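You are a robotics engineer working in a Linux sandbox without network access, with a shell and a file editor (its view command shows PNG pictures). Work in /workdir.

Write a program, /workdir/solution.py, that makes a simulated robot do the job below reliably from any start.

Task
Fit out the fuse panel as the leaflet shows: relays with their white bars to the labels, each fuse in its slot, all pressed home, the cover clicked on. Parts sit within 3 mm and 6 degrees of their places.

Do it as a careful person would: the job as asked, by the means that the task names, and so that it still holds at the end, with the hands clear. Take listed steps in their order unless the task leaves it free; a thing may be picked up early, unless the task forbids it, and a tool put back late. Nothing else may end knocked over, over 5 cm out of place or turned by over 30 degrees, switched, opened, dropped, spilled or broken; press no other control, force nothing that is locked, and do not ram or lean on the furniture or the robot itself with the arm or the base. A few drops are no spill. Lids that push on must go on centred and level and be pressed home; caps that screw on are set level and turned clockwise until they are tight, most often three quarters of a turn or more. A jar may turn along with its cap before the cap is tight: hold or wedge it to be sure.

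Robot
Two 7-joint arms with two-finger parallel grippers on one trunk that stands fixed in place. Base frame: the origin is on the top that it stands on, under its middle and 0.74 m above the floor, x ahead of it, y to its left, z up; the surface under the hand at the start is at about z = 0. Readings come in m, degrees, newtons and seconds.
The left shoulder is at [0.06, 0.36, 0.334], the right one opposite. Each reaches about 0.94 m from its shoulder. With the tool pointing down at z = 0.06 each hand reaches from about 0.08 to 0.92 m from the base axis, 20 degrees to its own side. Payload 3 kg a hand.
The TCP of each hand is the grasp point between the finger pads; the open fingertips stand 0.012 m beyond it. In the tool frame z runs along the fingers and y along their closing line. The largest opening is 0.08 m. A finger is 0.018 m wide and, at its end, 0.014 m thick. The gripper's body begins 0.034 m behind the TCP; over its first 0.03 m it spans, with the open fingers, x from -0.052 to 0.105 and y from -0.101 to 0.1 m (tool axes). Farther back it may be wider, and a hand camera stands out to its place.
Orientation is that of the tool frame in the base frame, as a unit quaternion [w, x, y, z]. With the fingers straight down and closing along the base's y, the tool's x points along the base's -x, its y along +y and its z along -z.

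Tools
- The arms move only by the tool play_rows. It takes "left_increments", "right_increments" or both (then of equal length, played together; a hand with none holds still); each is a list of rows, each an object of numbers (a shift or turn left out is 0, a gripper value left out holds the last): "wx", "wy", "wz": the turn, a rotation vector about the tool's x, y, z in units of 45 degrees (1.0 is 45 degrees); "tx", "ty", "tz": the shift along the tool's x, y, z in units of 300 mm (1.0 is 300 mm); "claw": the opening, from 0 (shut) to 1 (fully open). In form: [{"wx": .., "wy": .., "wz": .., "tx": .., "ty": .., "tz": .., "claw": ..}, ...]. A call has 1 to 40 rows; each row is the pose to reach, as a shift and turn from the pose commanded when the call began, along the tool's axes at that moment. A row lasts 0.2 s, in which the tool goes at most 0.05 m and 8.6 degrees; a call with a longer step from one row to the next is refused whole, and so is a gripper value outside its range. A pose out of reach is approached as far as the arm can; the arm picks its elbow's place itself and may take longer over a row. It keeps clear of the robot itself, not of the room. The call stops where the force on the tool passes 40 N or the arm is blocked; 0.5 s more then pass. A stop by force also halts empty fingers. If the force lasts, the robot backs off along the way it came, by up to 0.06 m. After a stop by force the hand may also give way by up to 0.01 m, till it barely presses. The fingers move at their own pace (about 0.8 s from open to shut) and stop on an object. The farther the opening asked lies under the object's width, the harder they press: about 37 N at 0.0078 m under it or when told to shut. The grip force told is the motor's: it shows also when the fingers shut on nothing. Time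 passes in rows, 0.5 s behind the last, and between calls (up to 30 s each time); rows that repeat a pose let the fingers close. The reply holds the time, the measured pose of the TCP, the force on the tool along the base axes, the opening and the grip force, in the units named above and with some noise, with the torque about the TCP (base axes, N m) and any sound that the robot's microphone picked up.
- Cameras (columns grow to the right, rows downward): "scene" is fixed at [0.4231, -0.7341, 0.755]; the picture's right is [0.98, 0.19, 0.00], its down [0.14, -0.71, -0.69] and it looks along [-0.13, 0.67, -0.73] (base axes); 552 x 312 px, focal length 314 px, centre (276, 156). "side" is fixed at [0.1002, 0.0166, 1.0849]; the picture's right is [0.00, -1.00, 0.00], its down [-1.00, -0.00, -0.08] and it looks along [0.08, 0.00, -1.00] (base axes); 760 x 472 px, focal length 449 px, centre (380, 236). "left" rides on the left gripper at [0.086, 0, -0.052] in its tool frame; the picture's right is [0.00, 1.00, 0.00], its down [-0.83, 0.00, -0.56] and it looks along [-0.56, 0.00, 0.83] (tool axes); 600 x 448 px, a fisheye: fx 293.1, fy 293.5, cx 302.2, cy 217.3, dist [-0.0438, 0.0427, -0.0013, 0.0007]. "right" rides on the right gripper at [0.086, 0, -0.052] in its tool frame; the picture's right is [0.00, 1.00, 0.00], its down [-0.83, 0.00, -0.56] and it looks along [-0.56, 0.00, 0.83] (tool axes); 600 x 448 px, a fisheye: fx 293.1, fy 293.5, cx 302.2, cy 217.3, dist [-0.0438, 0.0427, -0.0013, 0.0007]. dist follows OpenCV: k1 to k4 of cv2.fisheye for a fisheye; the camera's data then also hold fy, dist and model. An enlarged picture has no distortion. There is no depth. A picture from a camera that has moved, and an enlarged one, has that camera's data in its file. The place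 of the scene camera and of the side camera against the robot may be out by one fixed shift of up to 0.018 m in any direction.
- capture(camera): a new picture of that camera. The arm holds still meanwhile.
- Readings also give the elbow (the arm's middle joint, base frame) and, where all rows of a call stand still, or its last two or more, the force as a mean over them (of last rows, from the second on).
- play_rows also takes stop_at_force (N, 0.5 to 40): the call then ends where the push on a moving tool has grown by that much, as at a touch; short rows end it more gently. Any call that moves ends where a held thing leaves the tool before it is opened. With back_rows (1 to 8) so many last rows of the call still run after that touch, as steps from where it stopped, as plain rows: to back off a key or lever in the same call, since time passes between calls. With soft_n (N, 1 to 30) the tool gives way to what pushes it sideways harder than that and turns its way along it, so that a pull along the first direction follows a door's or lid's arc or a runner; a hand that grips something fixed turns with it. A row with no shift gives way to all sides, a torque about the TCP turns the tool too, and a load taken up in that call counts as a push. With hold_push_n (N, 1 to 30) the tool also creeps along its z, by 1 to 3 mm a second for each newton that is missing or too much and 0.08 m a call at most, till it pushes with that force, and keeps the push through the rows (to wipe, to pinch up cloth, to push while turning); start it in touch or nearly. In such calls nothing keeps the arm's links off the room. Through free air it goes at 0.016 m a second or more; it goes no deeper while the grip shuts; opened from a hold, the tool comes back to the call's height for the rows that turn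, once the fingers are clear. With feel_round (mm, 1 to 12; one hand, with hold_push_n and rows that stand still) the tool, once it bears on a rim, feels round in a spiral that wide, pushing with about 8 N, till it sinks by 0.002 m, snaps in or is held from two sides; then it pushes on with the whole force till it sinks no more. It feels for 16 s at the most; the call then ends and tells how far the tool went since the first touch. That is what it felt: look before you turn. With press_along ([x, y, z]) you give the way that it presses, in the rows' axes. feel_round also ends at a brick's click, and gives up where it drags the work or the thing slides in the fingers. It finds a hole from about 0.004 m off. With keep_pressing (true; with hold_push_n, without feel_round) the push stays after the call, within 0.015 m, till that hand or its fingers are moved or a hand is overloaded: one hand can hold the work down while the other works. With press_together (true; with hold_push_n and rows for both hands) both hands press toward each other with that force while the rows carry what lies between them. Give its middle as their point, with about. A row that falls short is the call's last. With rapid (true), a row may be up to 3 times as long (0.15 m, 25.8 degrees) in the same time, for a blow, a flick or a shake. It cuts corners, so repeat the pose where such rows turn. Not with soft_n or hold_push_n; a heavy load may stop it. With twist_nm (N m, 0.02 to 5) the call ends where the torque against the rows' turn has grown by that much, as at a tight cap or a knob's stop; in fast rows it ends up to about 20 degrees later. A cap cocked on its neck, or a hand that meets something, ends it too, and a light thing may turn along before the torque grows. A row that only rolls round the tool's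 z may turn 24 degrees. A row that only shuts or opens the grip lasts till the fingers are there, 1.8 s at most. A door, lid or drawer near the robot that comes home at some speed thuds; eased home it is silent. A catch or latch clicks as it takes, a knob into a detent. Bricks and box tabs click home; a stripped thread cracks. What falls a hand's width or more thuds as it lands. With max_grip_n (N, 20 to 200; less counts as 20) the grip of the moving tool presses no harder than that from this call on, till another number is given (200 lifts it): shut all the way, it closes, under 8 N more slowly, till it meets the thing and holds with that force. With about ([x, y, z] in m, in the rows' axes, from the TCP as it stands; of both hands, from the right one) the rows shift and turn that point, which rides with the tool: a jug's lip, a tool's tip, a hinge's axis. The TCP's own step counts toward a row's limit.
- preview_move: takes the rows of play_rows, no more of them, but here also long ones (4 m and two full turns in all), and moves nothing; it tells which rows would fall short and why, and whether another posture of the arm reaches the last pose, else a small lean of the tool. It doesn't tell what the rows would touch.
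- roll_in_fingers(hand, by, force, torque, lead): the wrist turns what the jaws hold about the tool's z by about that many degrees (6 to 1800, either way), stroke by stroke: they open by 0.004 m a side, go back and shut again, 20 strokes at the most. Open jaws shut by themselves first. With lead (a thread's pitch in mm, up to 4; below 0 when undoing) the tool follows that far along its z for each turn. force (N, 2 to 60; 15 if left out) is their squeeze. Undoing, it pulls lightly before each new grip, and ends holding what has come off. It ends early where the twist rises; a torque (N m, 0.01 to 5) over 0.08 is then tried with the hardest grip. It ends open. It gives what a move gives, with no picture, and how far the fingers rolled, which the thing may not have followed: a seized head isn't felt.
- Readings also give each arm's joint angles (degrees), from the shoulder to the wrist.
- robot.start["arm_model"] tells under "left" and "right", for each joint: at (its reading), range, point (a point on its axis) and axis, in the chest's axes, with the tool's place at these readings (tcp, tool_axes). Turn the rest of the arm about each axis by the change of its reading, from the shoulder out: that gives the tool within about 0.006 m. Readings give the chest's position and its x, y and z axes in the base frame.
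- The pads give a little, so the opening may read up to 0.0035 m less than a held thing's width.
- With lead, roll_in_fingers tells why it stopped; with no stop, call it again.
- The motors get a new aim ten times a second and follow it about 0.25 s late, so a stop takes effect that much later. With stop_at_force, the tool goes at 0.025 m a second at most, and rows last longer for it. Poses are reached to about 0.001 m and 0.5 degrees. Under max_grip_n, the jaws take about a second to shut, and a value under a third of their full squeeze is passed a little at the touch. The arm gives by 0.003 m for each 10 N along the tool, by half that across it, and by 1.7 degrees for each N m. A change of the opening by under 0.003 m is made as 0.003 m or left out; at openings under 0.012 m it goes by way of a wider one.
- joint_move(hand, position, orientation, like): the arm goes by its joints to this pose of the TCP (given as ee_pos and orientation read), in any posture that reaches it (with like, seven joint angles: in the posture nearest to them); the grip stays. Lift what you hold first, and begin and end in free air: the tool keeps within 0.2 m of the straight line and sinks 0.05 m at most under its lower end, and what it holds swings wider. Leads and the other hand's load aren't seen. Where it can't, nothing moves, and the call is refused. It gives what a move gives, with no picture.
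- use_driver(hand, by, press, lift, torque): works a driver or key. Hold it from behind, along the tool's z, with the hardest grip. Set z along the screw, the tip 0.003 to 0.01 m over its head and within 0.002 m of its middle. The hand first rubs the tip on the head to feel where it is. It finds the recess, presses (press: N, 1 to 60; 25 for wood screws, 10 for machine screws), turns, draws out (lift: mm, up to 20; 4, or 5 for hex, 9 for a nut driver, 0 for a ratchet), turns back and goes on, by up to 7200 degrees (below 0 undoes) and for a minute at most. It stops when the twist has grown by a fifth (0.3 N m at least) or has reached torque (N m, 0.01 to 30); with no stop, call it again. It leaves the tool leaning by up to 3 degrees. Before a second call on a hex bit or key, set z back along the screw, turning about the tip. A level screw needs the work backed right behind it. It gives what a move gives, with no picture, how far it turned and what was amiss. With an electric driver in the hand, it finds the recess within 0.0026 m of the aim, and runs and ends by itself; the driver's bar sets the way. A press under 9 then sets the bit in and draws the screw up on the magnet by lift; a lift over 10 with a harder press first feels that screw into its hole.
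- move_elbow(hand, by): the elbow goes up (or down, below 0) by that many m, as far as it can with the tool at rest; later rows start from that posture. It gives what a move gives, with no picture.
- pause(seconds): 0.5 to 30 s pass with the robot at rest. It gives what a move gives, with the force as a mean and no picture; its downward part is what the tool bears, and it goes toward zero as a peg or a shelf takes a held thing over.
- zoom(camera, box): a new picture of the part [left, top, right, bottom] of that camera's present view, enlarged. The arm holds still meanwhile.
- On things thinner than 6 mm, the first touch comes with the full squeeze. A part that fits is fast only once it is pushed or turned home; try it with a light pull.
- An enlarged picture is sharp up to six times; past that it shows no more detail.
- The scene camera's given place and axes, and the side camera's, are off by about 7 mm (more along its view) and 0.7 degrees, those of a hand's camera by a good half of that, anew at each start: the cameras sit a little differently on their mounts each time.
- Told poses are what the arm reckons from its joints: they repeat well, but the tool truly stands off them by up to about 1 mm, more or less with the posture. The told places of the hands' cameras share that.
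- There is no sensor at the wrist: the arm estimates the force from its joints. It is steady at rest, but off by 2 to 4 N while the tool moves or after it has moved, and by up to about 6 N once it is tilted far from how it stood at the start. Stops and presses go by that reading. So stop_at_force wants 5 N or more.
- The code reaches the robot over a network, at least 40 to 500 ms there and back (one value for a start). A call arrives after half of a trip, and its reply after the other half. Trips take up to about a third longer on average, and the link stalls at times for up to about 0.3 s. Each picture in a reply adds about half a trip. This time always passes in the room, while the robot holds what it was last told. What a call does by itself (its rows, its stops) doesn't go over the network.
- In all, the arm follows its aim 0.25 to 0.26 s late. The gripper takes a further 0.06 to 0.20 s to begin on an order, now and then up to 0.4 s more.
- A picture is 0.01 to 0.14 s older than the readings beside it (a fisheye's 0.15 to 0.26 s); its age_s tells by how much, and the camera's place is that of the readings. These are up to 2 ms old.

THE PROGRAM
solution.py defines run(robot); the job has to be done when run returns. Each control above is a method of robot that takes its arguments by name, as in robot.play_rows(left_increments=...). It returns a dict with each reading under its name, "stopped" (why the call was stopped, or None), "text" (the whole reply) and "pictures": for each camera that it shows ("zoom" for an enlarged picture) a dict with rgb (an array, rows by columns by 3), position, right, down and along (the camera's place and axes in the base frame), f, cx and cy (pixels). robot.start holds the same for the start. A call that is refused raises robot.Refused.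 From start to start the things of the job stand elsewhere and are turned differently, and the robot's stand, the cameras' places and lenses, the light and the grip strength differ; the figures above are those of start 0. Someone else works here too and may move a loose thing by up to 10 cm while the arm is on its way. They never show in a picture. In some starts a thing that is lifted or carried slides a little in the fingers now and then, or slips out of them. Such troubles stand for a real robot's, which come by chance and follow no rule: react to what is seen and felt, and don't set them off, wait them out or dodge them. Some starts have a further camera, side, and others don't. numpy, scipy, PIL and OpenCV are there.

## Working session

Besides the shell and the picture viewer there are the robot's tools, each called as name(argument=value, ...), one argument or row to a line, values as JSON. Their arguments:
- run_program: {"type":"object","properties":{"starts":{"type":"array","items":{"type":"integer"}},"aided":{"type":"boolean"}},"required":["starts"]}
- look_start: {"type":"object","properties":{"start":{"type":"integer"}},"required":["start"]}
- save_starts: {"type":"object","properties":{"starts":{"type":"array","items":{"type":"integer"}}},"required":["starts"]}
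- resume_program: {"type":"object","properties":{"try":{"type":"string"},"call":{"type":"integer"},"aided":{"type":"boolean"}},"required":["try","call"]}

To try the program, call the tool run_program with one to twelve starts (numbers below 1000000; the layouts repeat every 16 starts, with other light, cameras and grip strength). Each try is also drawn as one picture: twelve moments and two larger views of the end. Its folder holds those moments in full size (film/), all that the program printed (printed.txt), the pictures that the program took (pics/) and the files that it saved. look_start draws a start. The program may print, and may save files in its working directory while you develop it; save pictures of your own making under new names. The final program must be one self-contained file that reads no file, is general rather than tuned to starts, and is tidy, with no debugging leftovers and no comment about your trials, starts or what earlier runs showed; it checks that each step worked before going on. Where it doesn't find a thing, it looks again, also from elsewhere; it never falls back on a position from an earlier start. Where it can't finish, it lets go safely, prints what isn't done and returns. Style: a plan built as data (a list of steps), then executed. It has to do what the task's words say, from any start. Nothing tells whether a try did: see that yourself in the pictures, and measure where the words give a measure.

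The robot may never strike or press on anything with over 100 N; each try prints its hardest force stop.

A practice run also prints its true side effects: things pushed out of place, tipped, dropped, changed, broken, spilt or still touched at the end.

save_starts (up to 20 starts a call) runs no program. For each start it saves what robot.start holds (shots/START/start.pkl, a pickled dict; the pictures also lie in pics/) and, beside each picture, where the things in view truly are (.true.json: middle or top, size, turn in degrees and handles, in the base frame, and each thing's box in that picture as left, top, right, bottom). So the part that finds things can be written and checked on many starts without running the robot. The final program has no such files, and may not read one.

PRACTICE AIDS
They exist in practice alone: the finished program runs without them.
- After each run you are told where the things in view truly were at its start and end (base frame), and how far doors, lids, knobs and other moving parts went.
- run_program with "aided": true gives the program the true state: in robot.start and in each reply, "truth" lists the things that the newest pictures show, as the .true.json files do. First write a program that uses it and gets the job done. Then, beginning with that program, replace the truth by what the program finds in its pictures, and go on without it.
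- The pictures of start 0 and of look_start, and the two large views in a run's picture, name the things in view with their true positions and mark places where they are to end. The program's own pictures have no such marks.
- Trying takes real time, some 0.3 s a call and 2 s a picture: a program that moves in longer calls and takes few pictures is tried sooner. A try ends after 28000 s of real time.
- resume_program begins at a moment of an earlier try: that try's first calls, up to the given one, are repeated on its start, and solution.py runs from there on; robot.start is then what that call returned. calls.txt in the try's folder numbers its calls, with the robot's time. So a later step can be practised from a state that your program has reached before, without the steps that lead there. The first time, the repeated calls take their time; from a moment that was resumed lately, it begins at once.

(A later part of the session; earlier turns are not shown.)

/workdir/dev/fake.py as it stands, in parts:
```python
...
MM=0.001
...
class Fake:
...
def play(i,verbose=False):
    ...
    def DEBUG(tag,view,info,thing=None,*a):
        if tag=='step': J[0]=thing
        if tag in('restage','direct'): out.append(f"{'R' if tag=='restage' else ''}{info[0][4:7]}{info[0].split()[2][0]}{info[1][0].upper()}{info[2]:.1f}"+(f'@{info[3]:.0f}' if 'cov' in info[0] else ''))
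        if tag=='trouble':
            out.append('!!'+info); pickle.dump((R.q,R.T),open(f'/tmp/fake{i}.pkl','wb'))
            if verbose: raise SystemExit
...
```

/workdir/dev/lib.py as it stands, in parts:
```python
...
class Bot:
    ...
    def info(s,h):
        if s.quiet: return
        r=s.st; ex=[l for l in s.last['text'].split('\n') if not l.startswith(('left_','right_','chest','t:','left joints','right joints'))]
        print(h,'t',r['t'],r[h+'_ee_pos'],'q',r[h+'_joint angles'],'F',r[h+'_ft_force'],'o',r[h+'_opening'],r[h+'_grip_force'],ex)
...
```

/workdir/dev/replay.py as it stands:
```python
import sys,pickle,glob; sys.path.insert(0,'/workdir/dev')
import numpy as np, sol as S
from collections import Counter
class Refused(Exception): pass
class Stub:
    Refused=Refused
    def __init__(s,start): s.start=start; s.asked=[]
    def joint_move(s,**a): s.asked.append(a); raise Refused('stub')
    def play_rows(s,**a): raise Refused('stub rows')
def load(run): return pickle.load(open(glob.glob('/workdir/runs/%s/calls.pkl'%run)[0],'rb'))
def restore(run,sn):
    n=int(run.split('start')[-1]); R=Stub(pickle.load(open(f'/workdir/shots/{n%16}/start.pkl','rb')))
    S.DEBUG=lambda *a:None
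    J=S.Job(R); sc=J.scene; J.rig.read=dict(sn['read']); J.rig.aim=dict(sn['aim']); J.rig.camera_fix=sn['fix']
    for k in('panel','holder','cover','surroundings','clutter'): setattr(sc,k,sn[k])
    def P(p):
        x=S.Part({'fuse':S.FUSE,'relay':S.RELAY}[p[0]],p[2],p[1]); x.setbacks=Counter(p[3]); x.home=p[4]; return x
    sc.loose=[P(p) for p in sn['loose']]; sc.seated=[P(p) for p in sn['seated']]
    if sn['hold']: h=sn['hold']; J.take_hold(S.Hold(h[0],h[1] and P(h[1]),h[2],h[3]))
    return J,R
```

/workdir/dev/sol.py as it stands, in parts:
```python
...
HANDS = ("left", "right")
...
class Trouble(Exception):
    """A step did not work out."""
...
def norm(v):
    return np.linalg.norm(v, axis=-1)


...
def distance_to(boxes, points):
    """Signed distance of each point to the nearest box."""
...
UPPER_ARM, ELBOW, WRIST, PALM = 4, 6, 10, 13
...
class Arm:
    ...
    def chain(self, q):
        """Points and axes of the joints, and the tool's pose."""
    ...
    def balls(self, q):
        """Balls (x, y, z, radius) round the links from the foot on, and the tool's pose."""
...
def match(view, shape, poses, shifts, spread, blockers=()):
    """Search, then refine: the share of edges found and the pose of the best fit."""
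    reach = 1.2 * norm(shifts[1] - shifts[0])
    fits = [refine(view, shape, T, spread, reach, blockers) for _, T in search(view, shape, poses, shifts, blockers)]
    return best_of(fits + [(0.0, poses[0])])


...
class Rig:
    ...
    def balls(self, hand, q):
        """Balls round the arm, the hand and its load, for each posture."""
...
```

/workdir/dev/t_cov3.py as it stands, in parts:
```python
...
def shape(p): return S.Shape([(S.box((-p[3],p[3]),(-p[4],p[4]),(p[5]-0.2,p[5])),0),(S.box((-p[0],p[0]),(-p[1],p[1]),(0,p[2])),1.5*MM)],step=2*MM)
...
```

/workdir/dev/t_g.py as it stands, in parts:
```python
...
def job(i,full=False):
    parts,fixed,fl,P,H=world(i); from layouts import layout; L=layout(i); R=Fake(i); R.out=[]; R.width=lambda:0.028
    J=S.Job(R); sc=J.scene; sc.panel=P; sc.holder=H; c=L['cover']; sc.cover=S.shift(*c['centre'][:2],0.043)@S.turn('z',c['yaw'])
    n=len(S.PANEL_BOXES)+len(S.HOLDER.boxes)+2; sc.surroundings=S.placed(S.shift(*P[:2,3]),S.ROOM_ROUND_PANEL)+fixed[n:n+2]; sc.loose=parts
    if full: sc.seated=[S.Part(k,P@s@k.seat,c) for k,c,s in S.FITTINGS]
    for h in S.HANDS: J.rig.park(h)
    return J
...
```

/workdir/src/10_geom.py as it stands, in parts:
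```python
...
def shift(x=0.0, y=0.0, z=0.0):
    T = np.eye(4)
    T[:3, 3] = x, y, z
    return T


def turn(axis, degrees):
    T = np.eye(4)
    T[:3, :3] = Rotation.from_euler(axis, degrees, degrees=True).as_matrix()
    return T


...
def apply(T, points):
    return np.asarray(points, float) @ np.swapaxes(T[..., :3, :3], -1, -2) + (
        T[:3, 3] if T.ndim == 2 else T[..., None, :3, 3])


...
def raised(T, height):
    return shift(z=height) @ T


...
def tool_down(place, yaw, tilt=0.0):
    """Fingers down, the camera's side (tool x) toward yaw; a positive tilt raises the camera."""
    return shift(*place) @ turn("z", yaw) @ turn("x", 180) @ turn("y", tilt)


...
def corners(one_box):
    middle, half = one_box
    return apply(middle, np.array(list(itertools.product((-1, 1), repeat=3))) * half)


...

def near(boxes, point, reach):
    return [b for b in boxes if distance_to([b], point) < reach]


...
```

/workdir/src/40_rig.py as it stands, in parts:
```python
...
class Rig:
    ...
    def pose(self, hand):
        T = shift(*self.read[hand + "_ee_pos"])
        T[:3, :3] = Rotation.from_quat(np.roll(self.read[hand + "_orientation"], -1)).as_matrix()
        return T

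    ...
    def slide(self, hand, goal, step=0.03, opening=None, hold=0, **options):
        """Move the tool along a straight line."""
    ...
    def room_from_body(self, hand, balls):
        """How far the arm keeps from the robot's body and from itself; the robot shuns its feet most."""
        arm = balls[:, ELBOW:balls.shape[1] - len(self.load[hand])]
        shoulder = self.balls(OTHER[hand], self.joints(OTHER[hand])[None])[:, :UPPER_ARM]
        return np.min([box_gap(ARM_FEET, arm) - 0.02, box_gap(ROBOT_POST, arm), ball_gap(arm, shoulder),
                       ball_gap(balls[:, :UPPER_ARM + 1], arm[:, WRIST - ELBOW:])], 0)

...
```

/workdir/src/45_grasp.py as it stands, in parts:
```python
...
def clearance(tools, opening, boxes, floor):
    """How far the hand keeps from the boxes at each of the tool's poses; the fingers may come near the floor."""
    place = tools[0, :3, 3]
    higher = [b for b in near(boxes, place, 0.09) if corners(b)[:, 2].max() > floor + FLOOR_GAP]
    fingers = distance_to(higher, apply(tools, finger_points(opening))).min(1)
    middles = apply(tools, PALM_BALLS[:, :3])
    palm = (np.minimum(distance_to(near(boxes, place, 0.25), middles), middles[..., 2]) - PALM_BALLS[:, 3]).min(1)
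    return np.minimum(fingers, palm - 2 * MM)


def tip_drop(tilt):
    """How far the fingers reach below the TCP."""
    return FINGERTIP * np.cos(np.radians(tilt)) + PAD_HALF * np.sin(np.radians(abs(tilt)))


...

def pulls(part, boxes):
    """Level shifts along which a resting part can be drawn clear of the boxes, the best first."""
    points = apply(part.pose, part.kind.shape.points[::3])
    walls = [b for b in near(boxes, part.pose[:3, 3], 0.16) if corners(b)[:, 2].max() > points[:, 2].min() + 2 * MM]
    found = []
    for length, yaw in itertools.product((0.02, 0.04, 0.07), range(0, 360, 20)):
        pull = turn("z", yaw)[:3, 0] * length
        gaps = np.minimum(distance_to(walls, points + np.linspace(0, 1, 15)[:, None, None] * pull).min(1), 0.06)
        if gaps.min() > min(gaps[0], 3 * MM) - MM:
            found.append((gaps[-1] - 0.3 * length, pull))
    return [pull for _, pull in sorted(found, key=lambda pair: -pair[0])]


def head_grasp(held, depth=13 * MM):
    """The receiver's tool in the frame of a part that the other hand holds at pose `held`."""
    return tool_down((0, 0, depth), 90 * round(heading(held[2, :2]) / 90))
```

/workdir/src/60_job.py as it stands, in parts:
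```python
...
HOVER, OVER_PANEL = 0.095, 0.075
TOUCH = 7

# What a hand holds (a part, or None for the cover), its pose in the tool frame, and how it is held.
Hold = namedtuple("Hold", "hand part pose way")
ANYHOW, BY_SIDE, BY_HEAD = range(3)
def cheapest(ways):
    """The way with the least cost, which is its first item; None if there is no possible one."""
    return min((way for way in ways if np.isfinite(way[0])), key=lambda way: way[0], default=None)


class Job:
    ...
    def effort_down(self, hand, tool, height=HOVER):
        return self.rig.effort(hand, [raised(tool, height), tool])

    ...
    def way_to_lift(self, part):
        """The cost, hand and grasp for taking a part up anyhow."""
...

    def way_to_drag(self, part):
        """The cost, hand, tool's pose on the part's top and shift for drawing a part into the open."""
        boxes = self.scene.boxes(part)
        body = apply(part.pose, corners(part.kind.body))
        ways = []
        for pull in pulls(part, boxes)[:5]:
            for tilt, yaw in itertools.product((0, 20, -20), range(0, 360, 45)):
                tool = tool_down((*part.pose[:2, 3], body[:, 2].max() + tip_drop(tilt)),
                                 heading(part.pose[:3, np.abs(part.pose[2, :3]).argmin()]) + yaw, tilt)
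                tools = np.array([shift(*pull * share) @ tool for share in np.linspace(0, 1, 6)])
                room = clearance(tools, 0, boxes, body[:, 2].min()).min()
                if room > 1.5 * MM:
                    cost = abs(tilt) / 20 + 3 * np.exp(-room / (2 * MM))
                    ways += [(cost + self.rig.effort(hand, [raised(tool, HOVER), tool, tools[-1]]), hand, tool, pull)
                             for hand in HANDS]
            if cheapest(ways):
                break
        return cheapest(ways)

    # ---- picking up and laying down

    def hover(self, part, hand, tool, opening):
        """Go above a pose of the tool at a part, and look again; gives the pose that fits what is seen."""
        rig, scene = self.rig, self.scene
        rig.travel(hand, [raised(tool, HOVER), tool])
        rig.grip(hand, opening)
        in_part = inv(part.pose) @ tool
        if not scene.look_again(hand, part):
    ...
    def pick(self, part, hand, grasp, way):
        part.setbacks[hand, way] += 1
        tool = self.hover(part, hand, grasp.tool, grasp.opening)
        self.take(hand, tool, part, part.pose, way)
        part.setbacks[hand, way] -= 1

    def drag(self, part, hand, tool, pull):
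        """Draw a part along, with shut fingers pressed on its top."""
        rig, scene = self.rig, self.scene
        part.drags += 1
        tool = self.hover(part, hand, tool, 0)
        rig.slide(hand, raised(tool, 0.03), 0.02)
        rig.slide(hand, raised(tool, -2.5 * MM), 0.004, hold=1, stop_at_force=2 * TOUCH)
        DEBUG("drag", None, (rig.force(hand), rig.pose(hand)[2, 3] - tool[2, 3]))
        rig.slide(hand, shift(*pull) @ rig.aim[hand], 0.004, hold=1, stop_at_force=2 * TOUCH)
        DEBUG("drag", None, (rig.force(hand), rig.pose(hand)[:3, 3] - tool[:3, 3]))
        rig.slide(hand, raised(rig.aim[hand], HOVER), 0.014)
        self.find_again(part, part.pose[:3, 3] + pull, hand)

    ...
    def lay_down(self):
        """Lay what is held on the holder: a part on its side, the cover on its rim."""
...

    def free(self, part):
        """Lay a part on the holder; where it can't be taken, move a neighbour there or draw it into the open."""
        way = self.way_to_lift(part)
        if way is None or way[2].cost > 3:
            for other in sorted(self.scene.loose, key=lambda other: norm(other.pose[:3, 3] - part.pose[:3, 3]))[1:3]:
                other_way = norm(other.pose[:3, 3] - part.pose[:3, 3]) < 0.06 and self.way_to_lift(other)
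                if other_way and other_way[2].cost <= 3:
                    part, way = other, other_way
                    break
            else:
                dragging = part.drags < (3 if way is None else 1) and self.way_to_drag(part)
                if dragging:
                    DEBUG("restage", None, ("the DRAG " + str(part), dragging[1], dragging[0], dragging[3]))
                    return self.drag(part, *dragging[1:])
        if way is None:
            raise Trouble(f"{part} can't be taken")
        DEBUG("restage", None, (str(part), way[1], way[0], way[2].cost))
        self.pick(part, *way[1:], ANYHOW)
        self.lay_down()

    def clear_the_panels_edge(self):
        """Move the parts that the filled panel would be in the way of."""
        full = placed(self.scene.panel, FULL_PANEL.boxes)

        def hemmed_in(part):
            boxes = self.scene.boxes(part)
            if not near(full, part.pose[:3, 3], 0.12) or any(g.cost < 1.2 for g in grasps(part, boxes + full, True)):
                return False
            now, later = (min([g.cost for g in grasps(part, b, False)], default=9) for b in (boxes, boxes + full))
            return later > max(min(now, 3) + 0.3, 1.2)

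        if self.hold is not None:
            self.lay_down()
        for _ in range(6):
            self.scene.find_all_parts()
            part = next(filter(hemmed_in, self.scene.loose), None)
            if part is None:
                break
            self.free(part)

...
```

```bash
cd /workdir && cut -c1-220 runs/020_start0/printed.txt | head -75
```

```text
   jm 8.9 left [0.27, 0.76, 0.46] [30.0, -63.0, -56.0, 117.0, -50.0, 103.0, -49.0] [28.0, -60.0, -56.0, 117.0, -48.0, 101.0, -51.0] None 
   jm 12.7 right [0.32, -0.03, 0.2] [0.0, 12.0, 62.0, 131.0, -31.0, 78.0, -21.0] [-1.0, 12.0, 63.0, 131.0, -32.0, 78.0, -21.0] None 
   jm 14.9 right [0.26, -0.1, 0.09] [-39.0, 46.0, 84.0, 156.0, -74.0, 64.0, -37.0] [-39.0, 44.0, 84.0, 156.0, -73.0, 62.0, -38.0] None 
   REF right [-47.0, 58.0, 93.0, 167.0, -80.0, 60.0, -62.0] joint_move was refused: it found no way there; nothing moved
   pv every row is in reach
   REF right [-43.0, 51.0, 88.0, 162.0, -76.0, 61.0, -50.0] joint_move was refused: it found no way there; nothing moved
   jm 17.1 right [0.24, -0.1, 0.09] [-41.0, 48.0, 86.0, 159.0, -74.0, 62.0, -44.0] [-41.0, 48.0, 86.0, 159.0, -75.0, 62.0, -44.0] None 
   REF right [-43.0, 51.0, 88.0, 162.0, -76.0, 61.0, -50.0] joint_move was refused: it found no way there; nothing moved
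   jm 18.4 right [0.23, -0.1, 0.09] [-42.0, 50.0, 87.0, 160.0, -76.0, 62.0, -47.0] [-42.0, 48.0, 88.0, 160.0, -74.0, 60.0, -48.0] None 
   REF right [-43.0, 51.0, 88.0, 162.0, -76.0, 61.0, -50.0] joint_move was refused: it found no way there; nothing moved
   REF right [-47.0, 58.0, 93.0, 167.0, -80.0, 60.0, -62.0] joint_move was refused: it found no way there; nothing moved
   pv every row is in reach
   REF right [-45.0, 53.0, 90.0, 164.0, -77.0, 60.0, -55.0] joint_move was refused: it found no way there; nothing moved
   REF right [-43.0, 50.0, 89.0, 162.0, -76.0, 60.0, -51.0] joint_move was refused: it found no way there; nothing moved
   REF right [-43.0, 49.0, 88.0, 161.0, -75.0, 60.0, -49.0] joint_move was refused: it found no way there; nothing moved
   REF right [-51.0, 36.0, 100.0, 169.0, -66.0, 40.0, -69.0] joint_move was refused: it found no way there; nothing moved
   pv every row is in reach
   REF right [-47.0, 42.0, 94.0, 165.0, -70.0, 50.0, -58.0] joint_move was refused: it found no way there; nothing moved
   REF right [-44.0, 45.0, 91.0, 163.0, -72.0, 55.0, -53.0] joint_move was refused: it found no way there; nothing moved
   REF right [-43.0, 46.0, 89.0, 162.0, -73.0, 57.0, -50.0] joint_move was refused: it found no way there; nothing moved
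   jm 24.2 right [0.32, 0.06, 0.12] [-10.0, 29.0, 67.0, 140.0, -90.0, 39.0, -35.0] [-9.0, 28.0, 66.0, 140.0, -89.0, 37.0, -36.0] None 
   jm 26.3 right [0.33, 0.09, 0.11] [28.0, 19.0, 26.0, 135.0, -112.0, 16.0, -13.0] [27.0, 19.0, 27.0, 135.0, -111.0, 16.0, -14.0] None 
   jm 29.6 right [0.28, 0.08, 0.22] [110.0, 12.0, -52.0, 125.0, -155.0, -21.0, 37.0] [108.0, 11.0, -50.0, 125.0, -157.0, -20.0, 38.0] None 
   jm 31.1 right [0.17, -0.08, 0.12] [114.0, 16.0, -54.0, 144.0, -152.0, -29.0, 36.0] [114.0, 16.0, -53.0, 144.0, -153.0, -28.0, 37.0] None 
   pv every row is in reach
blue fuse yaw 0 tilt 0 depth 0.0015 pull (0, 0.04, 0) F [ 1.1 -1.5  0.7] [ 0.4 -1.   9.7] [ 0.9 -2.5  7.8] z 0.0005 [0.0002 0.0392 0.0004] None MOVED [0.001 0.039 0.   ] 174.0 174.0
   jm 48.0 right [0.2, 0.08, 0.09] [38.0, 17.0, 24.0, 143.0, -102.0, 6.0, -27.0] [37.0, 17.0, 24.0, 143.0, -102.0, 6.0, -26.0] None 
   jm 51.1 right [0.18, -0.04, 0.12] [-39.0, 32.0, 94.0, 163.0, -61.0, 37.0, -68.0] [-39.0, 33.0, 94.0, 163.0, -62.0, 38.0, -68.0] None 
blue fuse yaw 0 tilt 0 depth 0.003 pull (0, -0.04, 0) F [ 0.7 -0.3  1.4] [ 1.1  0.4 13.4] [ 0.6  4.5 11.7] z 0.0004 [-0.0006 -0.0387  0.0002] None MOVED [-0.001 -0.041  0.   ] 174.0 175.0
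   REF right [124.0, -24.0, -63.0, 170.0, -78.0, 40.0, -48.0] joint_move was refused: it found no way there; nothing moved
   pv every row is in reach
   jm 68.3 right [0.17, -0.07, 0.16] [74.0, -21.0, -4.0, 171.0, -20.0, 31.0, -93.0] [74.0, -21.0, -4.0, 171.0, -19.0, 31.0, -94.0] None 
   REF right [124.0, -24.0, -63.0, 170.0, -78.0, 40.0, -48.0] joint_move was refused: it found no way there; nothing moved
   jm 70.4 right [0.17, -0.08, 0.15] [99.0, -23.0, -33.0, 171.0, -49.0, 36.0, -71.0] [96.0, -22.0, -30.0, 171.0, -47.0, 35.0, -73.0] None 
   REF right [124.0, -24.0, -63.0, 170.0, -78.0, 40.0, -48.0] joint_move was refused: it found no way there; nothing moved
   jm 72.0 right [0.18, -0.08, 0.14] [110.0, -23.0, -47.0, 171.0, -62.0, 37.0, -60.0] [106.0, -22.0, -43.0, 171.0, -61.0, 36.0, -61.0] None 
   REF right [124.0, -24.0, -63.0, 170.0, -78.0, 40.0, -48.0] joint_move was refused: it found no way there; nothing moved
   REF right [124.0, -24.0, -63.0, 170.0, -78.0, 40.0, -48.0] joint_move was refused: it found no way there; nothing moved
   pv every row is in reach
   jm 74.1 right [0.18, -0.08, 0.13] [115.0, -23.0, -53.0, 171.0, -70.0, 38.0, -55.0] [111.0, -22.0, -48.0, 171.0, -68.0, 36.0, -56.0] None 
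   REF right [124.0, -24.0, -63.0, 170.0, -78.0, 40.0, -48.0] joint_move was refused: it found no way there; nothing moved
   REF right [118.0, -23.0, -56.0, 171.0, -73.0, 38.0, -52.0] joint_move was refused: it found no way there; nothing moved
   jm 75.7 right [0.18, -0.08, 0.13] [114.0, -22.0, -52.0, 171.0, -70.0, 37.0, -54.0] [111.0, -21.0, -48.0, 171.0, -69.0, 36.0, -55.0] None 
   REF right [118.0, -23.0, -56.0, 171.0, -73.0, 38.0, -52.0] joint_move was refused: it found no way there; nothing moved
   REF right [-33.0, 11.0, 96.0, 170.0, -75.0, 39.0, -50.0] joint_move was refused: it found no way there; nothing moved
   pv every row is in reach
   jm 79.7 right [0.24, -0.15, 0.09] [39.0, -5.0, 24.0, 170.0, -72.0, 38.0, -52.0] [39.0, -5.0, 24.0, 170.0, -72.0, 38.0, -52.0] None 
   REF right [-33.0, 11.0, 96.0, 170.0, -75.0, 39.0, -50.0] joint_move was refused: it found no way there; nothing moved
   REF right [3.0, 3.0, 60.0, 170.0, -73.0, 39.0, -51.0] joint_move was refused: it found no way there; nothing moved
   REF right [21.0, -1.0, 42.0, 170.0, -73.0, 38.0, -51.0] joint_move was refused: it found no way there; nothing moved
   jm 82.2 right [0.21, -0.13, 0.1] [37.0, -3.0, 38.0, 167.0, -58.0, 45.0, -57.0] [45.0, -3.0, 30.0, 167.0, -58.0, 46.0, -57.0] None 
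   REF right [-13.0, 21.0, 72.0, 167.0, -95.0, 51.0, -42.0] joint_move was refused: it found no way there; nothing moved
   pv every row is in reach
   REF right [16.0, 9.0, 51.0, 167.0, -76.0, 48.0, -49.0] joint_move was refused: it found no way there; nothing moved
   jm 84.7 right [0.21, -0.15, 0.07] [31.0, 3.0, 40.0, 167.0, -67.0, 47.0, -53.0] [29.0, 3.0, 42.0, 167.0, -67.0, 47.0, -53.0] None 
   REF right [16.0, 9.0, 51.0, 167.0, -76.0, 48.0, -49.0] joint_move was refused: it found no way there; nothing moved
   REF right [23.0, 6.0, 46.0, 167.0, -72.0, 48.0, -51.0] joint_move was refused: it found no way there; nothing moved
   jm 88.1 right [0.18, -0.09, 0.12] [92.0, -14.0, -29.0, 172.0, -67.0, 27.0, -54.0] [89.0, -14.0, -26.0, 172.0, -66.0, 26.0, -55.0] None 
   pv every row is in reach
blue fuse yaw 0 tilt 20 depth 0.002 pull (0, 0.04, 0) F [0.7 0.6 1. ] [ 0.9 -0.4 10.9] [ 0.9 -2.2  8.7] z 0.0000 [-0.0007  0.0393  0.0001] None MOVED [-0.001  0.04   0.   ] 175.0 175.0
   jm 104.1 right [0.18, -0.05, 0.12] [107.0, -1.0, -47.0, 156.0, 35.0, 46.0, 30.0] [88.0, -1.0, -28.0, 156.0, 36.0, 46.0, 30.0] None 
blue fuse yaw 180 tilt 30 depth 0.002 pull (0, -0.04, 0) F [2.1 0.6 0. ] [ 1.6 -2.1  5.5] [0.1 2.7 6.7] z 0.0001 [ 0.0005 -0.0388  0.    ] None MOVED [ 0.   -0.04  0.  ] 175.0 174.0
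   jm 118.4 right [0.45, -0.01, 0.12] [55.0, 18.0, -13.0, 132.0, 8.0, 31.0, 36.0] [57.0, 18.0, -14.0, 132.0, 8.0, 32.0, 36.0] None 
orange fuse yaw 180 tilt 0 depth 0.002 pull (0, -0.05, 0) F [0.8 0.4 1. ] [0.3 1.4 5.6] [0.8 3.2 5.3] z 0.0006 [ 0.0005 -0.0492  0.0005] None MOVED [ 0.   -0.05  0.  ] 40.0 40.0
   jm 133.7 right [0.45, -0.06, 0.12] [6.0, 14.0, 31.0, 143.0, 52.0, 17.0, 76.0] [6.0, 14.0, 31.0, 143.0, 52.0, 17.0, 76.0] None 
orange fuse yaw 90 tilt 25 depth 0.002 pull (0, 0.04, 0) F [-0.3  0.   3.2] [-0.5  0.   6.7] [ 0.4 -4.   6.4] z -0.0001 [0.0006 0.0391 0.    ] None MOVED [0.    0.039 0.   ] 40.0 40.0
   jm 149.0 right [0.34, -0.45, 0.4] [28.0, -46.0, -33.0, 141.0, -19.0, 97.0, -3.0] [27.0, -46.0, -33.0, 141.0, -19.0, 97.0, -3.0] None 
   jm 151.9 right [0.27, -0.76, 0.46] [30.0, -63.0, -56.0, 117.0, -50.0, 103.0, -49.0] [28.0, -60.0, -56.0, 117.0, -48.0, 101.0, -50.0] None 
   jm 154.2 left [0.53, 0.64, 0.31] [51.0, -31.0, -74.0, 137.0, -87.0, 49.0, -15.0] [50.0, -30.0, -74.0, 137.0, -87.0, 48.0, -14.0] None 
   REF left [76.0, 0.0, -93.0, 167.0, -132.0, 2.0, 30.0] joint_move was refused: it found no way there; nothing moved
   pv every row is in reach
   jm 156.4 left [0.49, 0.48, 0.17] [63.0, -15.0, -84.0, 152.0, -109.0, 25.0, 8.0] [62.0, -13.0, -83.0, 152.0, -110.0, 24.0, 9.0] None 
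   REF left [76.0, 0.0, -93.0, 167.0, -132.0, 2.0, 30.0] joint_move was refused: it found no way there; nothing moved
   jm 157.9 left [0.41, 0.42, 0.11] [69.0, -6.0, -88.0, 159.0, -121.0, 13.0, 19.0] [68.0, -8.0, -87.0, 160.0, -119.0, 15.0, 17.0] None 
   REF left [76.0, 0.0, -93.0, 167.0, -132.0, 2.0, 30.0] joint_move was refused: it found no way there; nothing moved
```

```bash
cd /workdir/dev && cat > t_ref4.py <<'EOF'
import re,numpy as np, sol as S
from t_g import job
J=job(0); rig=J.rig
rows=[]
for l in open('/workdir/runs/020_start0/printed.txt'):
    m=re.match(r'\s+REF (\w+) (\[.*?\])',l)
    if m: rows.append(('REF',m.group(1),eval(m.group(2))))
    m=re.match(r'\s+jm \S+ (\w+) \[.*?\] \[.*?\] (\[.*?\])',l)
    if m: rows.append(('ok ',m.group(1),eval(m.group(2))))
seen=set()
for k,h,q in rows:
    if (k,h,tuple(q)) in seen or q[3]<150: continue
    seen.add((k,h,tuple(q)))
    b=rig.balls(h,np.radians([q])); arm=b[:,S.ELBOW:]
    d=S.distance_to(S.ARM_FEET,arm[0,:,:3])-arm[0,:,3]; p=S.distance_to(S.ROBOT_POST,arm[0,:,:3])-arm[0,:,3]
    own=S.norm(b[0,:S.UPPER_ARM+1,None,:3]-b[0,None,S.WRIST:,:3])-b[0,:S.UPPER_ARM+1,None,3]-b[0,None,S.WRIST:,3]
    T=rig.arm[h].chain(np.radians([q]))[2][0]
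    print(k,h[0],np.array(q).astype(int),'feet %.3f(%d) post %.3f(%d) own %.3f%s low %.3f'%(d.min(),d.argmin()+S.ELBOW,p.min(),p.argmin()+S.ELBOW,own.min(),tuple(int(x) for x in np.unravel_index(own.argmin(),own.shape)),(arm[0,:,2]-arm[0,:,3]).min()),T[:3,3].round(2))
print(np.degrees(rig.arm['left'].low).round(),np.degrees(rig.arm['left'].high).round())
EOF
python3 t_ref4.py
```

```text
ok  r [-39  44  84 156 -73  62 -38] feet 0.162(25) post 0.145(55) own 0.099(2, 0) low 0.061 [ 0.27 -0.1   0.09]
REF r [-47  58  93 167 -80  60 -62] feet 0.105(10) post 0.084(53) own 0.038(2, 0) low 0.098 [ 0.18 -0.08  0.12]
REF r [-43  51  88 162 -76  61 -50] feet 0.130(10) post 0.101(53) own 0.066(2, 0) low 0.069 [ 0.21 -0.1   0.09]
ok  r [-41  48  86 159 -75  62 -44] feet 0.146(10) post 0.122(55) own 0.083(2, 0) low 0.063 [ 0.24 -0.1   0.09]
ok  r [-42  48  88 160 -74  60 -48] feet 0.141(10) post 0.114(55) own 0.077(2, 0) low 0.071 [ 0.23 -0.09  0.1 ]
REF r [-45  53  90 164 -77  60 -55] feet 0.119(10) post 0.093(53) own 0.055(2, 0) low 0.078 [ 0.2  -0.09  0.1 ]
REF r [-43  50  89 162 -76  60 -51] feet 0.130(10) post 0.101(53) own 0.066(2, 0) low 0.073 [ 0.22 -0.09  0.1 ]
REF r [-43  49  88 161 -75  60 -49] feet 0.135(10) post 0.110(53) own 0.071(2, 0) low 0.070 [ 0.23 -0.1   0.1 ]
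REF r [-51  36 100 169 -66  40 -69] feet 0.094(10) post 0.082(53) own 0.029(2, 0) low 0.094 [ 0.17 -0.09  0.11]
REF r [-47  42  94 165 -70  50 -58] feet 0.115(10) post 0.094(53) own 0.050(2, 0) low 0.085 [ 0.2  -0.09  0.11]
REF r [-44  45  91 163 -72  55 -53] feet 0.126(10) post 0.097(53) own 0.060(2, 0) low 0.077 [ 0.21 -0.09  0.1 ]
REF r [-43  46  89 162 -73  57 -50] feet 0.130(10) post 0.103(53) own 0.066(2, 0) low 0.071 [ 0.22 -0.1   0.1 ]
ok  r [-39  33  94 163 -62  38 -68] feet 0.127(10) post 0.072(53) own 0.061(2, 0) low 0.095 [ 0.17 -0.05  0.11]
REF r [124 -24 -63 170 -78  40 -48] feet 0.091(10) post 0.070(53) own 0.030(3, 0) low 0.100 [ 0.18 -0.08  0.12]
ok  r [ 74 -21  -4 171 -19  31 -94] feet 0.097(10) post 0.093(62) own 0.078(3, 0) low 0.138 [ 0.17 -0.07  0.16]
ok  r [ 96 -22 -30 171 -47  35 -73] feet 0.094(10) post 0.089(53) own 0.052(3, 0) low 0.127 [ 0.17 -0.08  0.15]
ok  r [106 -22 -43 171 -61  36 -61] feet 0.090(10) post 0.082(53) own 0.040(3, 0) low 0.116 [ 0.18 -0.08  0.14]
ok  r [111 -22 -48 171 -68  36 -56] feet 0.089(10) post 0.075(53) own 0.036(3, 0) low 0.112 [ 0.18 -0.08  0.13]
REF r [118 -23 -56 171 -73  38 -52] feet 0.086(10) post 0.071(53) own 0.029(3, 0) low 0.103 [ 0.18 -0.09  0.12]
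ok  r [111 -21 -48 171 -69  36 -55] feet 0.088(10) post 0.075(53) own 0.036(3, 0) low 0.108 [ 0.18 -0.08  0.13]
REF r [-33  11  96 170 -75  39 -50] feet 0.079(10) post 0.055(46) own 0.022(2, 0) low 0.038 [ 0.18 -0.13  0.07]
ok  r [ 39  -5  24 170 -72  38 -52] feet 0.083(10) post 0.077(12) own 0.063(2, 0) low 0.059 [ 0.24 -0.15  0.09]
REF r [  3   3  60 170 -73  39 -51] feet 0.076(10) post 0.068(12) own 0.032(2, 0) low 0.025 [ 0.21 -0.16  0.06]
REF r [ 21  -1  42 170 -73  38 -51] feet 0.078(10) post 0.073(12) own 0.046(2, 0) low 0.038 [ 0.23 -0.16  0.07]
ok  r [ 45  -3  30 167 -58  46 -57] feet 0.101(10) post 0.030(12) own 0.074(2, 0) low 0.058 [ 0.21 -0.13  0.1 ]
REF r [-13  21  72 167 -95  51 -42] feet 0.091(10) post 0.063(46) own 0.042(2, 0) low 0.017 [ 0.21 -0.13  0.05]
REF r [ 16   9  51 167 -76  48 -49] feet 0.091(10) post 0.043(12) own 0.055(2, 0) low 0.016 [ 0.21 -0.16  0.06]
ok  r [ 29   3  42 167 -67  47 -53] feet 0.095(10) post 0.036(12) own 0.062(2, 0) low 0.033 [ 0.21 -0.15  0.07]
REF r [ 23   6  46 167 -72  48 -51] feet 0.093(10) post 0.039(12) own 0.059(2, 0) low 0.024 [ 0.21 -0.15  0.06]
ok  r [ 89 -14 -26 172 -66  26 -55] feet 0.079(10) post 0.071(53) own 0.051(3, 0) low 0.100 [ 0.18 -0.09  0.12]
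ok  r [ 88  -1 -28 156  36  46  30] feet 0.168(10) post 0.093(64) own 0.136(3, 0) low 0.101 [ 0.18 -0.04  0.12]
REF l [  76    0  -93  167 -132    2   30] feet 0.067(46) post 0.324(6) own 0.018(2, 2) low 0.047 [0.31 0.37 0.08]
ok  l [  62  -13  -83  152 -110   24    9] feet 0.193(10) post 0.368(6) own 0.122(2, 0) low 0.120 [0.49 0.49 0.17]
ok  l [  68   -8  -87  160 -119   15   17] feet 0.142(10) post 0.353(6) own 0.077(2, 0) low 0.070 [0.41 0.42 0.11]
ok  l [  69   -4  -87  164 -125    9   23] feet 0.114(46) post 0.339(6) own 0.049(2, 2) low 0.053 [0.36 0.39 0.09]
ok  l [  90   22 -104  161 -136  -32   36] feet 0.060(46) post 0.224(6) own 0.041(2, 1) low 0.115 [0.29 0.36 0.13]
ok  l [  90   22 -104  161 -137  -32   38] feet 0.058(39) post 0.224(6) own 0.040(2, 1) low 0.115 [0.28 0.36 0.13]
ok  l [-37 -34  40 167  26  63 -34] feet 0.103(57) post 0.132(6) own 0.064(3, 0) low 0.159 [0.31 0.36 0.18]
ok  l [-53 -41  71 167  43  68 -28] feet 0.083(57) post 0.064(6) own 0.043(3, 0) low 0.118 [0.28 0.33 0.14]
[-164.  -99. -164.    6. -164.  -33. -209.] [164.  99. 164. 174. 164. 179. 119.]
```

```bash
cd /workdir/dev && cat t_ref3.py; cat e_ref.py | head -30; ls -la prevq.pkl prevr.pkl; ls ../runs | tr '\n' ' '
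```

```text
from replay import *
run=sys.argv[1]; calls,snap=load(run)
sn=[x for x in snap if 'no way' in x['info']][0]
J,R=restore(run,sn); J.rig.park=lambda h:None
st=S.PLAN[4]
try: st.action(J,*st.arguments)
except S.Trouble as e: print(e)
print(R.asked[0]); print(sn['read']['text']); print(sn['hold'])
a=R.asked[0]
open('/workdir/solution.py','w').write(open('sol.py').read()+'''
A=%r
def DEBUG(*a): pass
def run(robot):
    h=A['hand']; rig=Job(robot).rig
    def go(**k):
        a={**A,**k}; a={x:y for x,y in a.items() if y is not None}
        try: r=rig.call('joint_move',**a); rig.aim[h]=rig.pose(h); print('ok',k,r[h+'_joint angles'],r[h+'_ee_pos']); return True
        except Trouble as e: print('NO',k,e); return False
    T=shift(*A['position']); T[:3,:3]=Rotation.from_quat(np.roll(A['orientation'],-1)).as_matrix()
    def prev():
        rows=rig.rows(h,T,0.03); r=robot.preview_move(**{h+'_increments':rows}); print('  preview',len(rows),r['text'][:600])
    prev()
    robot.capture(camera='scene')
    if go(): return
    q0=rig.joints(h); q1=np.radians(A['like'])
    for s in (0.1,0.25,0.5,0.75,0.9,1.0):
        q=q0+s*(q1-q0); X=rig.arm[h].chain(q[None])[2][0]
        go(position=X[:3,3].round(4).tolist(),orientation=np.roll(Rotation.from_matrix(X[:3,:3]).as_quat(),1).round(4).tolist(),like=np.degrees(q).round().tolist())
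    prev()
    robot.capture(camera='scene')
    go(); go(like=None)
    robot.capture(camera='scene')
'''%a)
def DEBUG(*a): pass
def run(robot):
    job=Job(robot); rig=job.rig; job.draw_back()
    job.scene.surroundings=[box((570,900),(-900,900),(0,280)),box((0,900),(-900,900),(0,70))]
    f=lambda v:'('+' '.join('%d'%round(x) for x in v)+')'
    def go(h,q,like=True):
        q=np.radians(q); T=rig.arm[h].chain(q[None])[2][0]
        a=dict(hand=h,position=T[:3,3].tolist(),orientation=np.roll(Rotation.from_matrix(T[:3,:3]).as_quat(),1).tolist())
        if like: a['like']=np.degrees(q).tolist()
        try: r=rig.call('joint_move',**a); rig.aim[h]=rig.pose(h); print('  ok',like,h,f(np.degrees(q)),'->',f(r[h+'_joint angles']),r['stopped']); return True
        except Trouble as e: print('  NO',like,h,f(np.degrees(q)),T[:3,3].round(2),str(e)[-40:]); return False
    def prev(h,q):
        T=rig.arm[h].chain(np.radians(q)[None])[2][0]; rows=rig.rows(h,T,0.03)
        r=robot.preview_move(**{h+'_increments':rows}); print('  preview',len(rows),r['text'][:600].replace('\n',' | ')); return T
    PARK=(-38,-40,2,151,1,69,-83)
    for h in HANDS: rig.park(h)
    for h,other,q0,q1 in [('right',(27,-64,-48,147,-42,88,-42),(-12,20,51,138,-30,32,70),(-27,48,65,134,-74,1,4)),
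                    ('right',PARK,(-12,20,51,138,-30,32,70),(-49,41,82,155,-4,-2,-64)),
                    ('right',PARK,(11,6,30,128,-21,38,-19),(36,32,47,124,-38,39,3)),
                    ('left',(-61,-43,21,151,15,71,-95),(19,28,47,124,-32,41,-182),(53,43,24,90,-31,38,-148)),
                    ('left',(24,-62,-46,148,-40,86,-44),(6,22,72,133,-47,60,-109),(38,36,42,113,-35,44,-102))]:
        print('case',h,q0,q1)
        go(OTHER[h],other); go(h,q0)
        T=prev(h,q1)
        if not go(h,q1):
            for s in (0.25,0.5,0.75,0.9,1.0):
                if not go(h,np.array(q0)+s*(np.array(q1)-q0)): break
            T=prev(h,q1)
            r=rig.slide(h,T,0.03); print('  slide',r['stopped'],[l for l in r['text'].split('\n') if 'short' in l],f(r[h+'_joint angles']),r[h+'_ee_pos'],r[h+'_elbow'])
            rig.look(OTHER[h]); robot.capture(camera='scene')
-rw-r--r-- 1 agent agent 16662560 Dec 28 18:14 prevq.pkl
-rw-r--r-- 1 agent agent 27169205 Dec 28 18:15 prevr.pkl
002_start0 003_start0 004_start0 005_start0 006_start0 007_start0 008_start1 008_start12 008_start2 009_start19 009_start20 009_start21 009_start22 009_start23 009_start24 009_start25 010_start26 010_start27 010_start29 010_start30 010_start31 010_start32 011_start3 012_start3 012_start5 013_start33 013_start34 013_start35 013_start36 013_start38 013_start39 013_start40 013_start42 013_start44 013_start45 013_start47 013_start48 014_start0 015_start36 016_start33 017_start33 018_start0 018_start1 018_start2 018_start3 019_start0 020_start0 
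```

```bash
cd /workdir && python3 - <<'EOF'
p='/workdir/src/10_geom.py'; s=open(p).read()
s=s.replace('''def near(boxes, point, reach):
    return [b for b in boxes if distance_to([b], point) < reach]''','''def near(boxes, points, reach):
    return [b for b in boxes if distance_to([b], points).min() < reach]''')
open(p,'w').write(s)
p='/workdir/src/40_rig.py'; s=open(p).read()
s=s.replace('''        """How far the arm keeps from the robot's body and from itself; the robot shuns its feet most."""''','''        """How far the arm keeps from the robot's body and from itself, less what the robot wants to spare."""''')
s=s.replace("arm[:, WRIST - ELBOW:])], 0)","arm[:, WRIST - ELBOW:]) - 0.025], 0)")
open(p,'w').write(s)
p='/workdir/src/45_grasp.py'; s=open(p).read()
s=s.replace('''    place = tools[0, :3, 3]
    higher = [b for b in near(boxes, place, 0.09)''','''    places = tools[:, :3, 3]
    higher = [b for b in near(boxes, places, 0.09)''').replace("near(boxes, place, 0.25), middles)","near(boxes, places, 0.25), middles)")
a=s.index("def pulls("); b=s.index("def head_grasp(")
s=s[:a]+'''def pulls(part, boxes):
    """Level shifts of several lengths along which a resting part can be drawn furthest from the boxes."""
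    points = apply(part.pose, part.kind.shape.points[::3])
    walls = [b for b in near(boxes, points, 0.2) if corners(b)[:, 2].max() > points[:, 2].min() + 2 * MM]
    found = []
    for length in (0.025, 0.05, 0.09, 0.14):
        free = []
        for yaw in range(0, 360, 15):
            pull = turn("z", yaw)[:3, 0] * length
            steps = np.linspace(0, 1, int(length / (3 * MM)))[:, None, None]
            gaps = distance_to(walls, points + steps * pull).min(1)
            if gaps.min() > min(gaps[0], 4 * MM) - MM:
                free.append((gaps[-1], pull))
        found += [pull for _, pull in sorted(free, key=lambda pair: -pair[0])[:6:2]]
    return found


def touches(part, boxes):
    """Poses of the shut fingers on a resting part's top that keep clear of the boxes, with their costs."""
    heights = apply(part.pose, corners(part.kind.body))[:, 2]
    for tilt, yaw in itertools.product((0, 15, -15, 30, -30, 42), range(0, 360, 30)):
        frame = shift(*part.pose[:2, 3], heights.max() + tip_drop(tilt)) @ turn("z", yaw)
        offsets = np.array([(0, 0, 0), (5, 0, 0), (-5, 0, 0), (0, 5, 0), (0, -5, 0)]) * MM
        tools = np.array([frame @ tool_down(offset, 0, tilt) for offset in offsets])
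        rooms = clearance(tools, 0, boxes, heights.min())
        costs = abs(tilt) / 40 + norm(offsets) / 0.015 + 3 * np.exp(-np.maximum(rooms, 0) / (2 * MM))
        if rooms[costs.argmin()] > MM:
            yield costs.min(), tools[costs.argmin()]


'''+s[b:]
open(p,'w').write(s)
p='/workdir/src/60_job.py'; s=open(p).read()
a=s.index("    def way_to_drag("); b=s.index("    # ---- picking up and laying down")
s=s[:a]+'''    def way_to_drag(self, part):
        """The cost, hand, tool's pose and shift for drawing a part away, with the cost of lifting it there."""
        boxes, start = self.scene.boxes(part), part.pose
        floor = apply(start, part.kind.corners)[:, 2].min()
        starts = sorted(((cost + self.effort_down(hand, tool), cost, hand, tool)
                         for cost, tool in touches(part, boxes) for hand in HANDS), key=lambda way: way[0])
        ways = []
        for pull in pulls(part, boxes):
            part.pose = shift(*pull) @ start
            lifting = min((self.way_to_lift(part) or [np.inf])[0], 9 - 20 * norm(pull)) + 5 * norm(pull)
            part.pose = start
            for least, cost, hand, tool in starts[:12]:
                tools = np.array([shift(*pull * share) @ tool for share in np.linspace(0, 1, 12)])
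                if all(lifting + least < way[0] for way in ways) and clearance(tools, 0, boxes, floor).min() > MM:
                    effort = self.rig.effort(hand, [raised(tool, HOVER), tool, tools[-1]])
                    ways.append((lifting + cost + effort, hand, tool, pull))
        return cheapest(ways)

'''+s[b:]
a=s.index("    def free(self, part):"); b=s.index("    def clear_the_panels_edge(")
s=s[:a]+'''    def free(self, part):
        """Lay a part on the holder; where that is hard, move a neighbour there or draw the part into the open."""
        way = self.way_to_lift(part)
        if way is None or way[0] > HARD:
            for other in self.scene.loose:
                close = other is not part and norm(other.pose[:3, 3] - part.pose[:3, 3]) < 0.06
                other_way = close and self.way_to_lift(other)
                if other_way and other_way[0] <= HARD:
                    part, way = other, other_way
                    break
            else:
                dragging = self.way_to_drag(part)
                if dragging and (way is None or dragging[0] + 1 + 2 * part.drags < way[0]):
                    DEBUG("restage", None, ("the DRA " + str(part)[4:], dragging[1], dragging[0], dragging[3], way and way[0]))
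                    return self.drag(part, *dragging[1:])
        if way is None:
            raise Trouble(f"{part} can't be taken")
        DEBUG("restage", None, (str(part), way[1], way[0], way[2].cost))
        self.pick(part, *way[1:], ANYHOW)
        self.lay_down()

'''+s[b:]
s=s.replace("TOUCH = 7\n","TOUCH = 7\nHARD = 3\n")
s=s.replace('''        rig.slide(hand, raised(tool, 0.03), 0.02)
        rig.slide(hand, raised(tool, -2.5 * MM), 0.004, hold=1, stop_at_force=2 * TOUCH)''','''        rig.slide(hand, raised(tool, 0.03), 0.02)
        rig.slide(hand, raised(tool, 4 * MM), 0.005, stop_at_force=TOUCH)
        rig.slide(hand, raised(rig.aim[hand], -6.5 * MM), 0.001, hold=2)''')
s=s.replace("rig.slide(hand, shift(*pull) @ rig.aim[hand], 0.004, hold=1, stop_at_force=2 * TOUCH)","rig.slide(hand, shift(*pull) @ rig.aim[hand], 0.004, hold=1, stop_at_force=3 * TOUCH)")
s=s.replace("return later > max(min(now, 3) + 0.3, 1.2)","return later > max(min(now, HARD) + 0.3, 1.2)")
open(p,'w').write(s)
p='/workdir/dev/fake.py'; s=open(p).read()
s=s.replace("""if 'cov' in info[0] else ''))""","""if 'cov' in info[0] else f'({S.norm(info[3])*100:.0f}cm,vs{info[4] or 99:.1f})' if 'DRA' in info[0] else ''))""")
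open(p,'w').write(s)
EOF
python3 dev/build.py && cd dev && export OMP_NUM_THREADS=1 && (python3 fake.py "range(0,16,2)" > /tmp/f0.txt 2>&1 & python3 fake.py "range(1,16,2)" > /tmp/f1.txt 2>&1; wait); cat /tmp/f0.txt /tmp/f1.txt
```

```text
Still running in the background as job /tmp/bash_jobs.1000/4b54f006e953 (pid 5438).
```

```bash
cat /tmp/f0.txt /tmp/f1.txt
```

```text
0 brorR0.7 grerL0.7 grerR0.7 grefR0.5 blufR0.4 yelfR0.4 orafR0.3 RredfR0.6 redfR0.6 RyelfL0.5 yelfR0.6 grefR0.7 blufL1.1 coveL0.5@15 | calls 391 jm 129 short 0 34s
2 brorR0.9 grerR0.3 grerL2.5 RgrefL0.8 grefR0.6 blufR0.4 yelfR0.2 RorafL3.7 orafR0.5 redfR0.3 RyelfL1.1 yelfR0.7 grefL2.1 blufR0.6 coveR0.3@15 | calls 434 jm 163 short 0 64s
4 brorR0.5 grerR0.3 RDRAgL1.7(14cm,vs3.1) grerL0.9 grefR0.6 blufR0.5 yelfR1.0 orafR0.4 RredfR1.7 redfR0.4 RyelfL2.5 yelfR0.5 RDRAgL0.4(5cm,vs3.3) grefR0.3 blufR1.1 coveR0.3@15 | calls 429 jm 156 short 0 85s
6 RbrorL1.6 brorR0.9 grerR0.3 RgrerL1.4 grerR0.7 RgrefR2.9 grefR0.7 blufR0.7 yelfR0.9 orafR0.3 RredfR0.2 redfR0.6 RyelfL0.5 yelfR0.5 RgrefL0.5 grefR0.7 RDRAbL1.4(9cm,vs4.2) blufR0.9 coveR0.6@30 | calls 489 jm 182 short 0 72s
8 RgrefR2.0 brorR0.3 grerR0.4 grerR1.0 grefR0.4 blufL0.7 RyelfL2.0 yelfR0.6 RorafL0.6 orafR1.0 RredfL1.3 redfR0.7 yelfR2.5 RgrefL1.7 grefR0.8 RblufL1.8 blufR0.9 coveL0.4@15 | calls 427 jm 126 short 0 46s
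10 RbrorL1.4 brorR0.9 grerR0.4 RblufL0.5 RgrerL6.1 grerR0.8 grefR3.6 blufR3.5 yelfR2.6 orafR1.3 redfR0.8 RyelfL0.5 yelfR0.8 RgrefR0.2 grefR0.6 blufR0.8 coveR1.4@45 | calls 504 jm 209 short 0 103s
12 RbrorR0.2 brorL2.2 grerR1.0 grerR0.4 RgrefL3.3 grefL1.5 blufL1.2 RyelfL1.0 yelfL1.2 orafR2.0 redfR0.7 RDRAyL11.7(14cm,vs99.0) RyelfL3.9 yelfR1.0 grefR0.3 blufR0.3 coveR2.1@45 | calls 433 jm 140 short 0 119s
1 RblufL2.3 RDRAgL0.5(2cm,vs99.0) RbrorR2.3 brorR0.5 grerR0.3 grerR0.3 grefR0.6 blufR0.3 RyelfL2.9 yelfR0.7 RDRAoR2.4(14cm,vs5.8) orafR0.4 redfL0.8 RyelfL0.4 yelfR0.7 grefL0.6 blufL0.4 coveL1.4@15 | calls 431 jm 138 short 0 110s
3 brorR0.7 grerR0.3 grerR0.6 grefR0.5 blufR1.1 yelfR0.3 orafR0.3 redfR0.3 yelfR0.3 RgrefL0.2 grefR0.7 blufR1.0 coveR0.7@30 | calls 405 jm 151 short 0 36s
5 RDRArR0.6(2cm,vs99.0) RredfR0.2 brorR2.6 grerL0.8 grerL1.6 grefR0.7 RblufL0.8 blufR0.8 yelfR1.2 RorafR0.2 orafR0.6 redfR0.3 yelfL1.0 RDRAgR1.4(14cm,vs3.4) grefR0.3 RblufL1.6 blufR0.6 coveL0.5@0 | calls 443 jm 151 short 0 103s
7 RblufL2.0 SHORT:left:clear_the_panels_edge>free:[60, -1, -18, 157, -1, 24, 117] RDRAbR2.2(5cm,vs3.6) brorR1.6 RgrerL2.0 grerR0.5 RgrerL2.0 grerR0.5 grefR0.4 blufR0.4 yelfR0.2 orafR0.5 redfR0.8 RDRAyR0.7(2cm,vs5.1) yelfR0.5 RgrefL0.4 grefR0.4 RblufL0.2 blufR0.8 coveR0.7@30 | calls 472 jm 174 short 1 83s
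9 RgrefR0.2 brorR1.3 grerR0.3 grerL1.7 grefR0.6 blufR0.3 yelfR0.6 orafR2.4 redfR2.0 yelfR0.7 RgrefL0.3 grefR0.8 RblufR2.3 blufR0.5 coveR0.4@15 | calls 429 jm 157 short 0 47s
11 brorR1.0 grerR0.4 grerR0.5 grefR0.6 RblufL3.0 blufR0.8 yelfR0.3 orafR0.3 redfR0.8 yelfR0.3 RgrefL1.2 grefR0.7 RblufL1.8 blufR0.5 coveR0.7@30 | calls 436 jm 162 short 0 36s
13 RgrefR2.4 brorR2.6 grerL3.6 RgrerL4.1 grerR0.6 grefR0.3 blufR0.3 RDRAyR3.2(5cm,vs5.0) yelfR2.2 orafR0.7 RredfL1.8 redfR0.5 RyelfL2.8 yelfR0.6 grefR1.6 blufR1.3 coveR0.6@30 | calls 453 jm 166 short 0 104s
```

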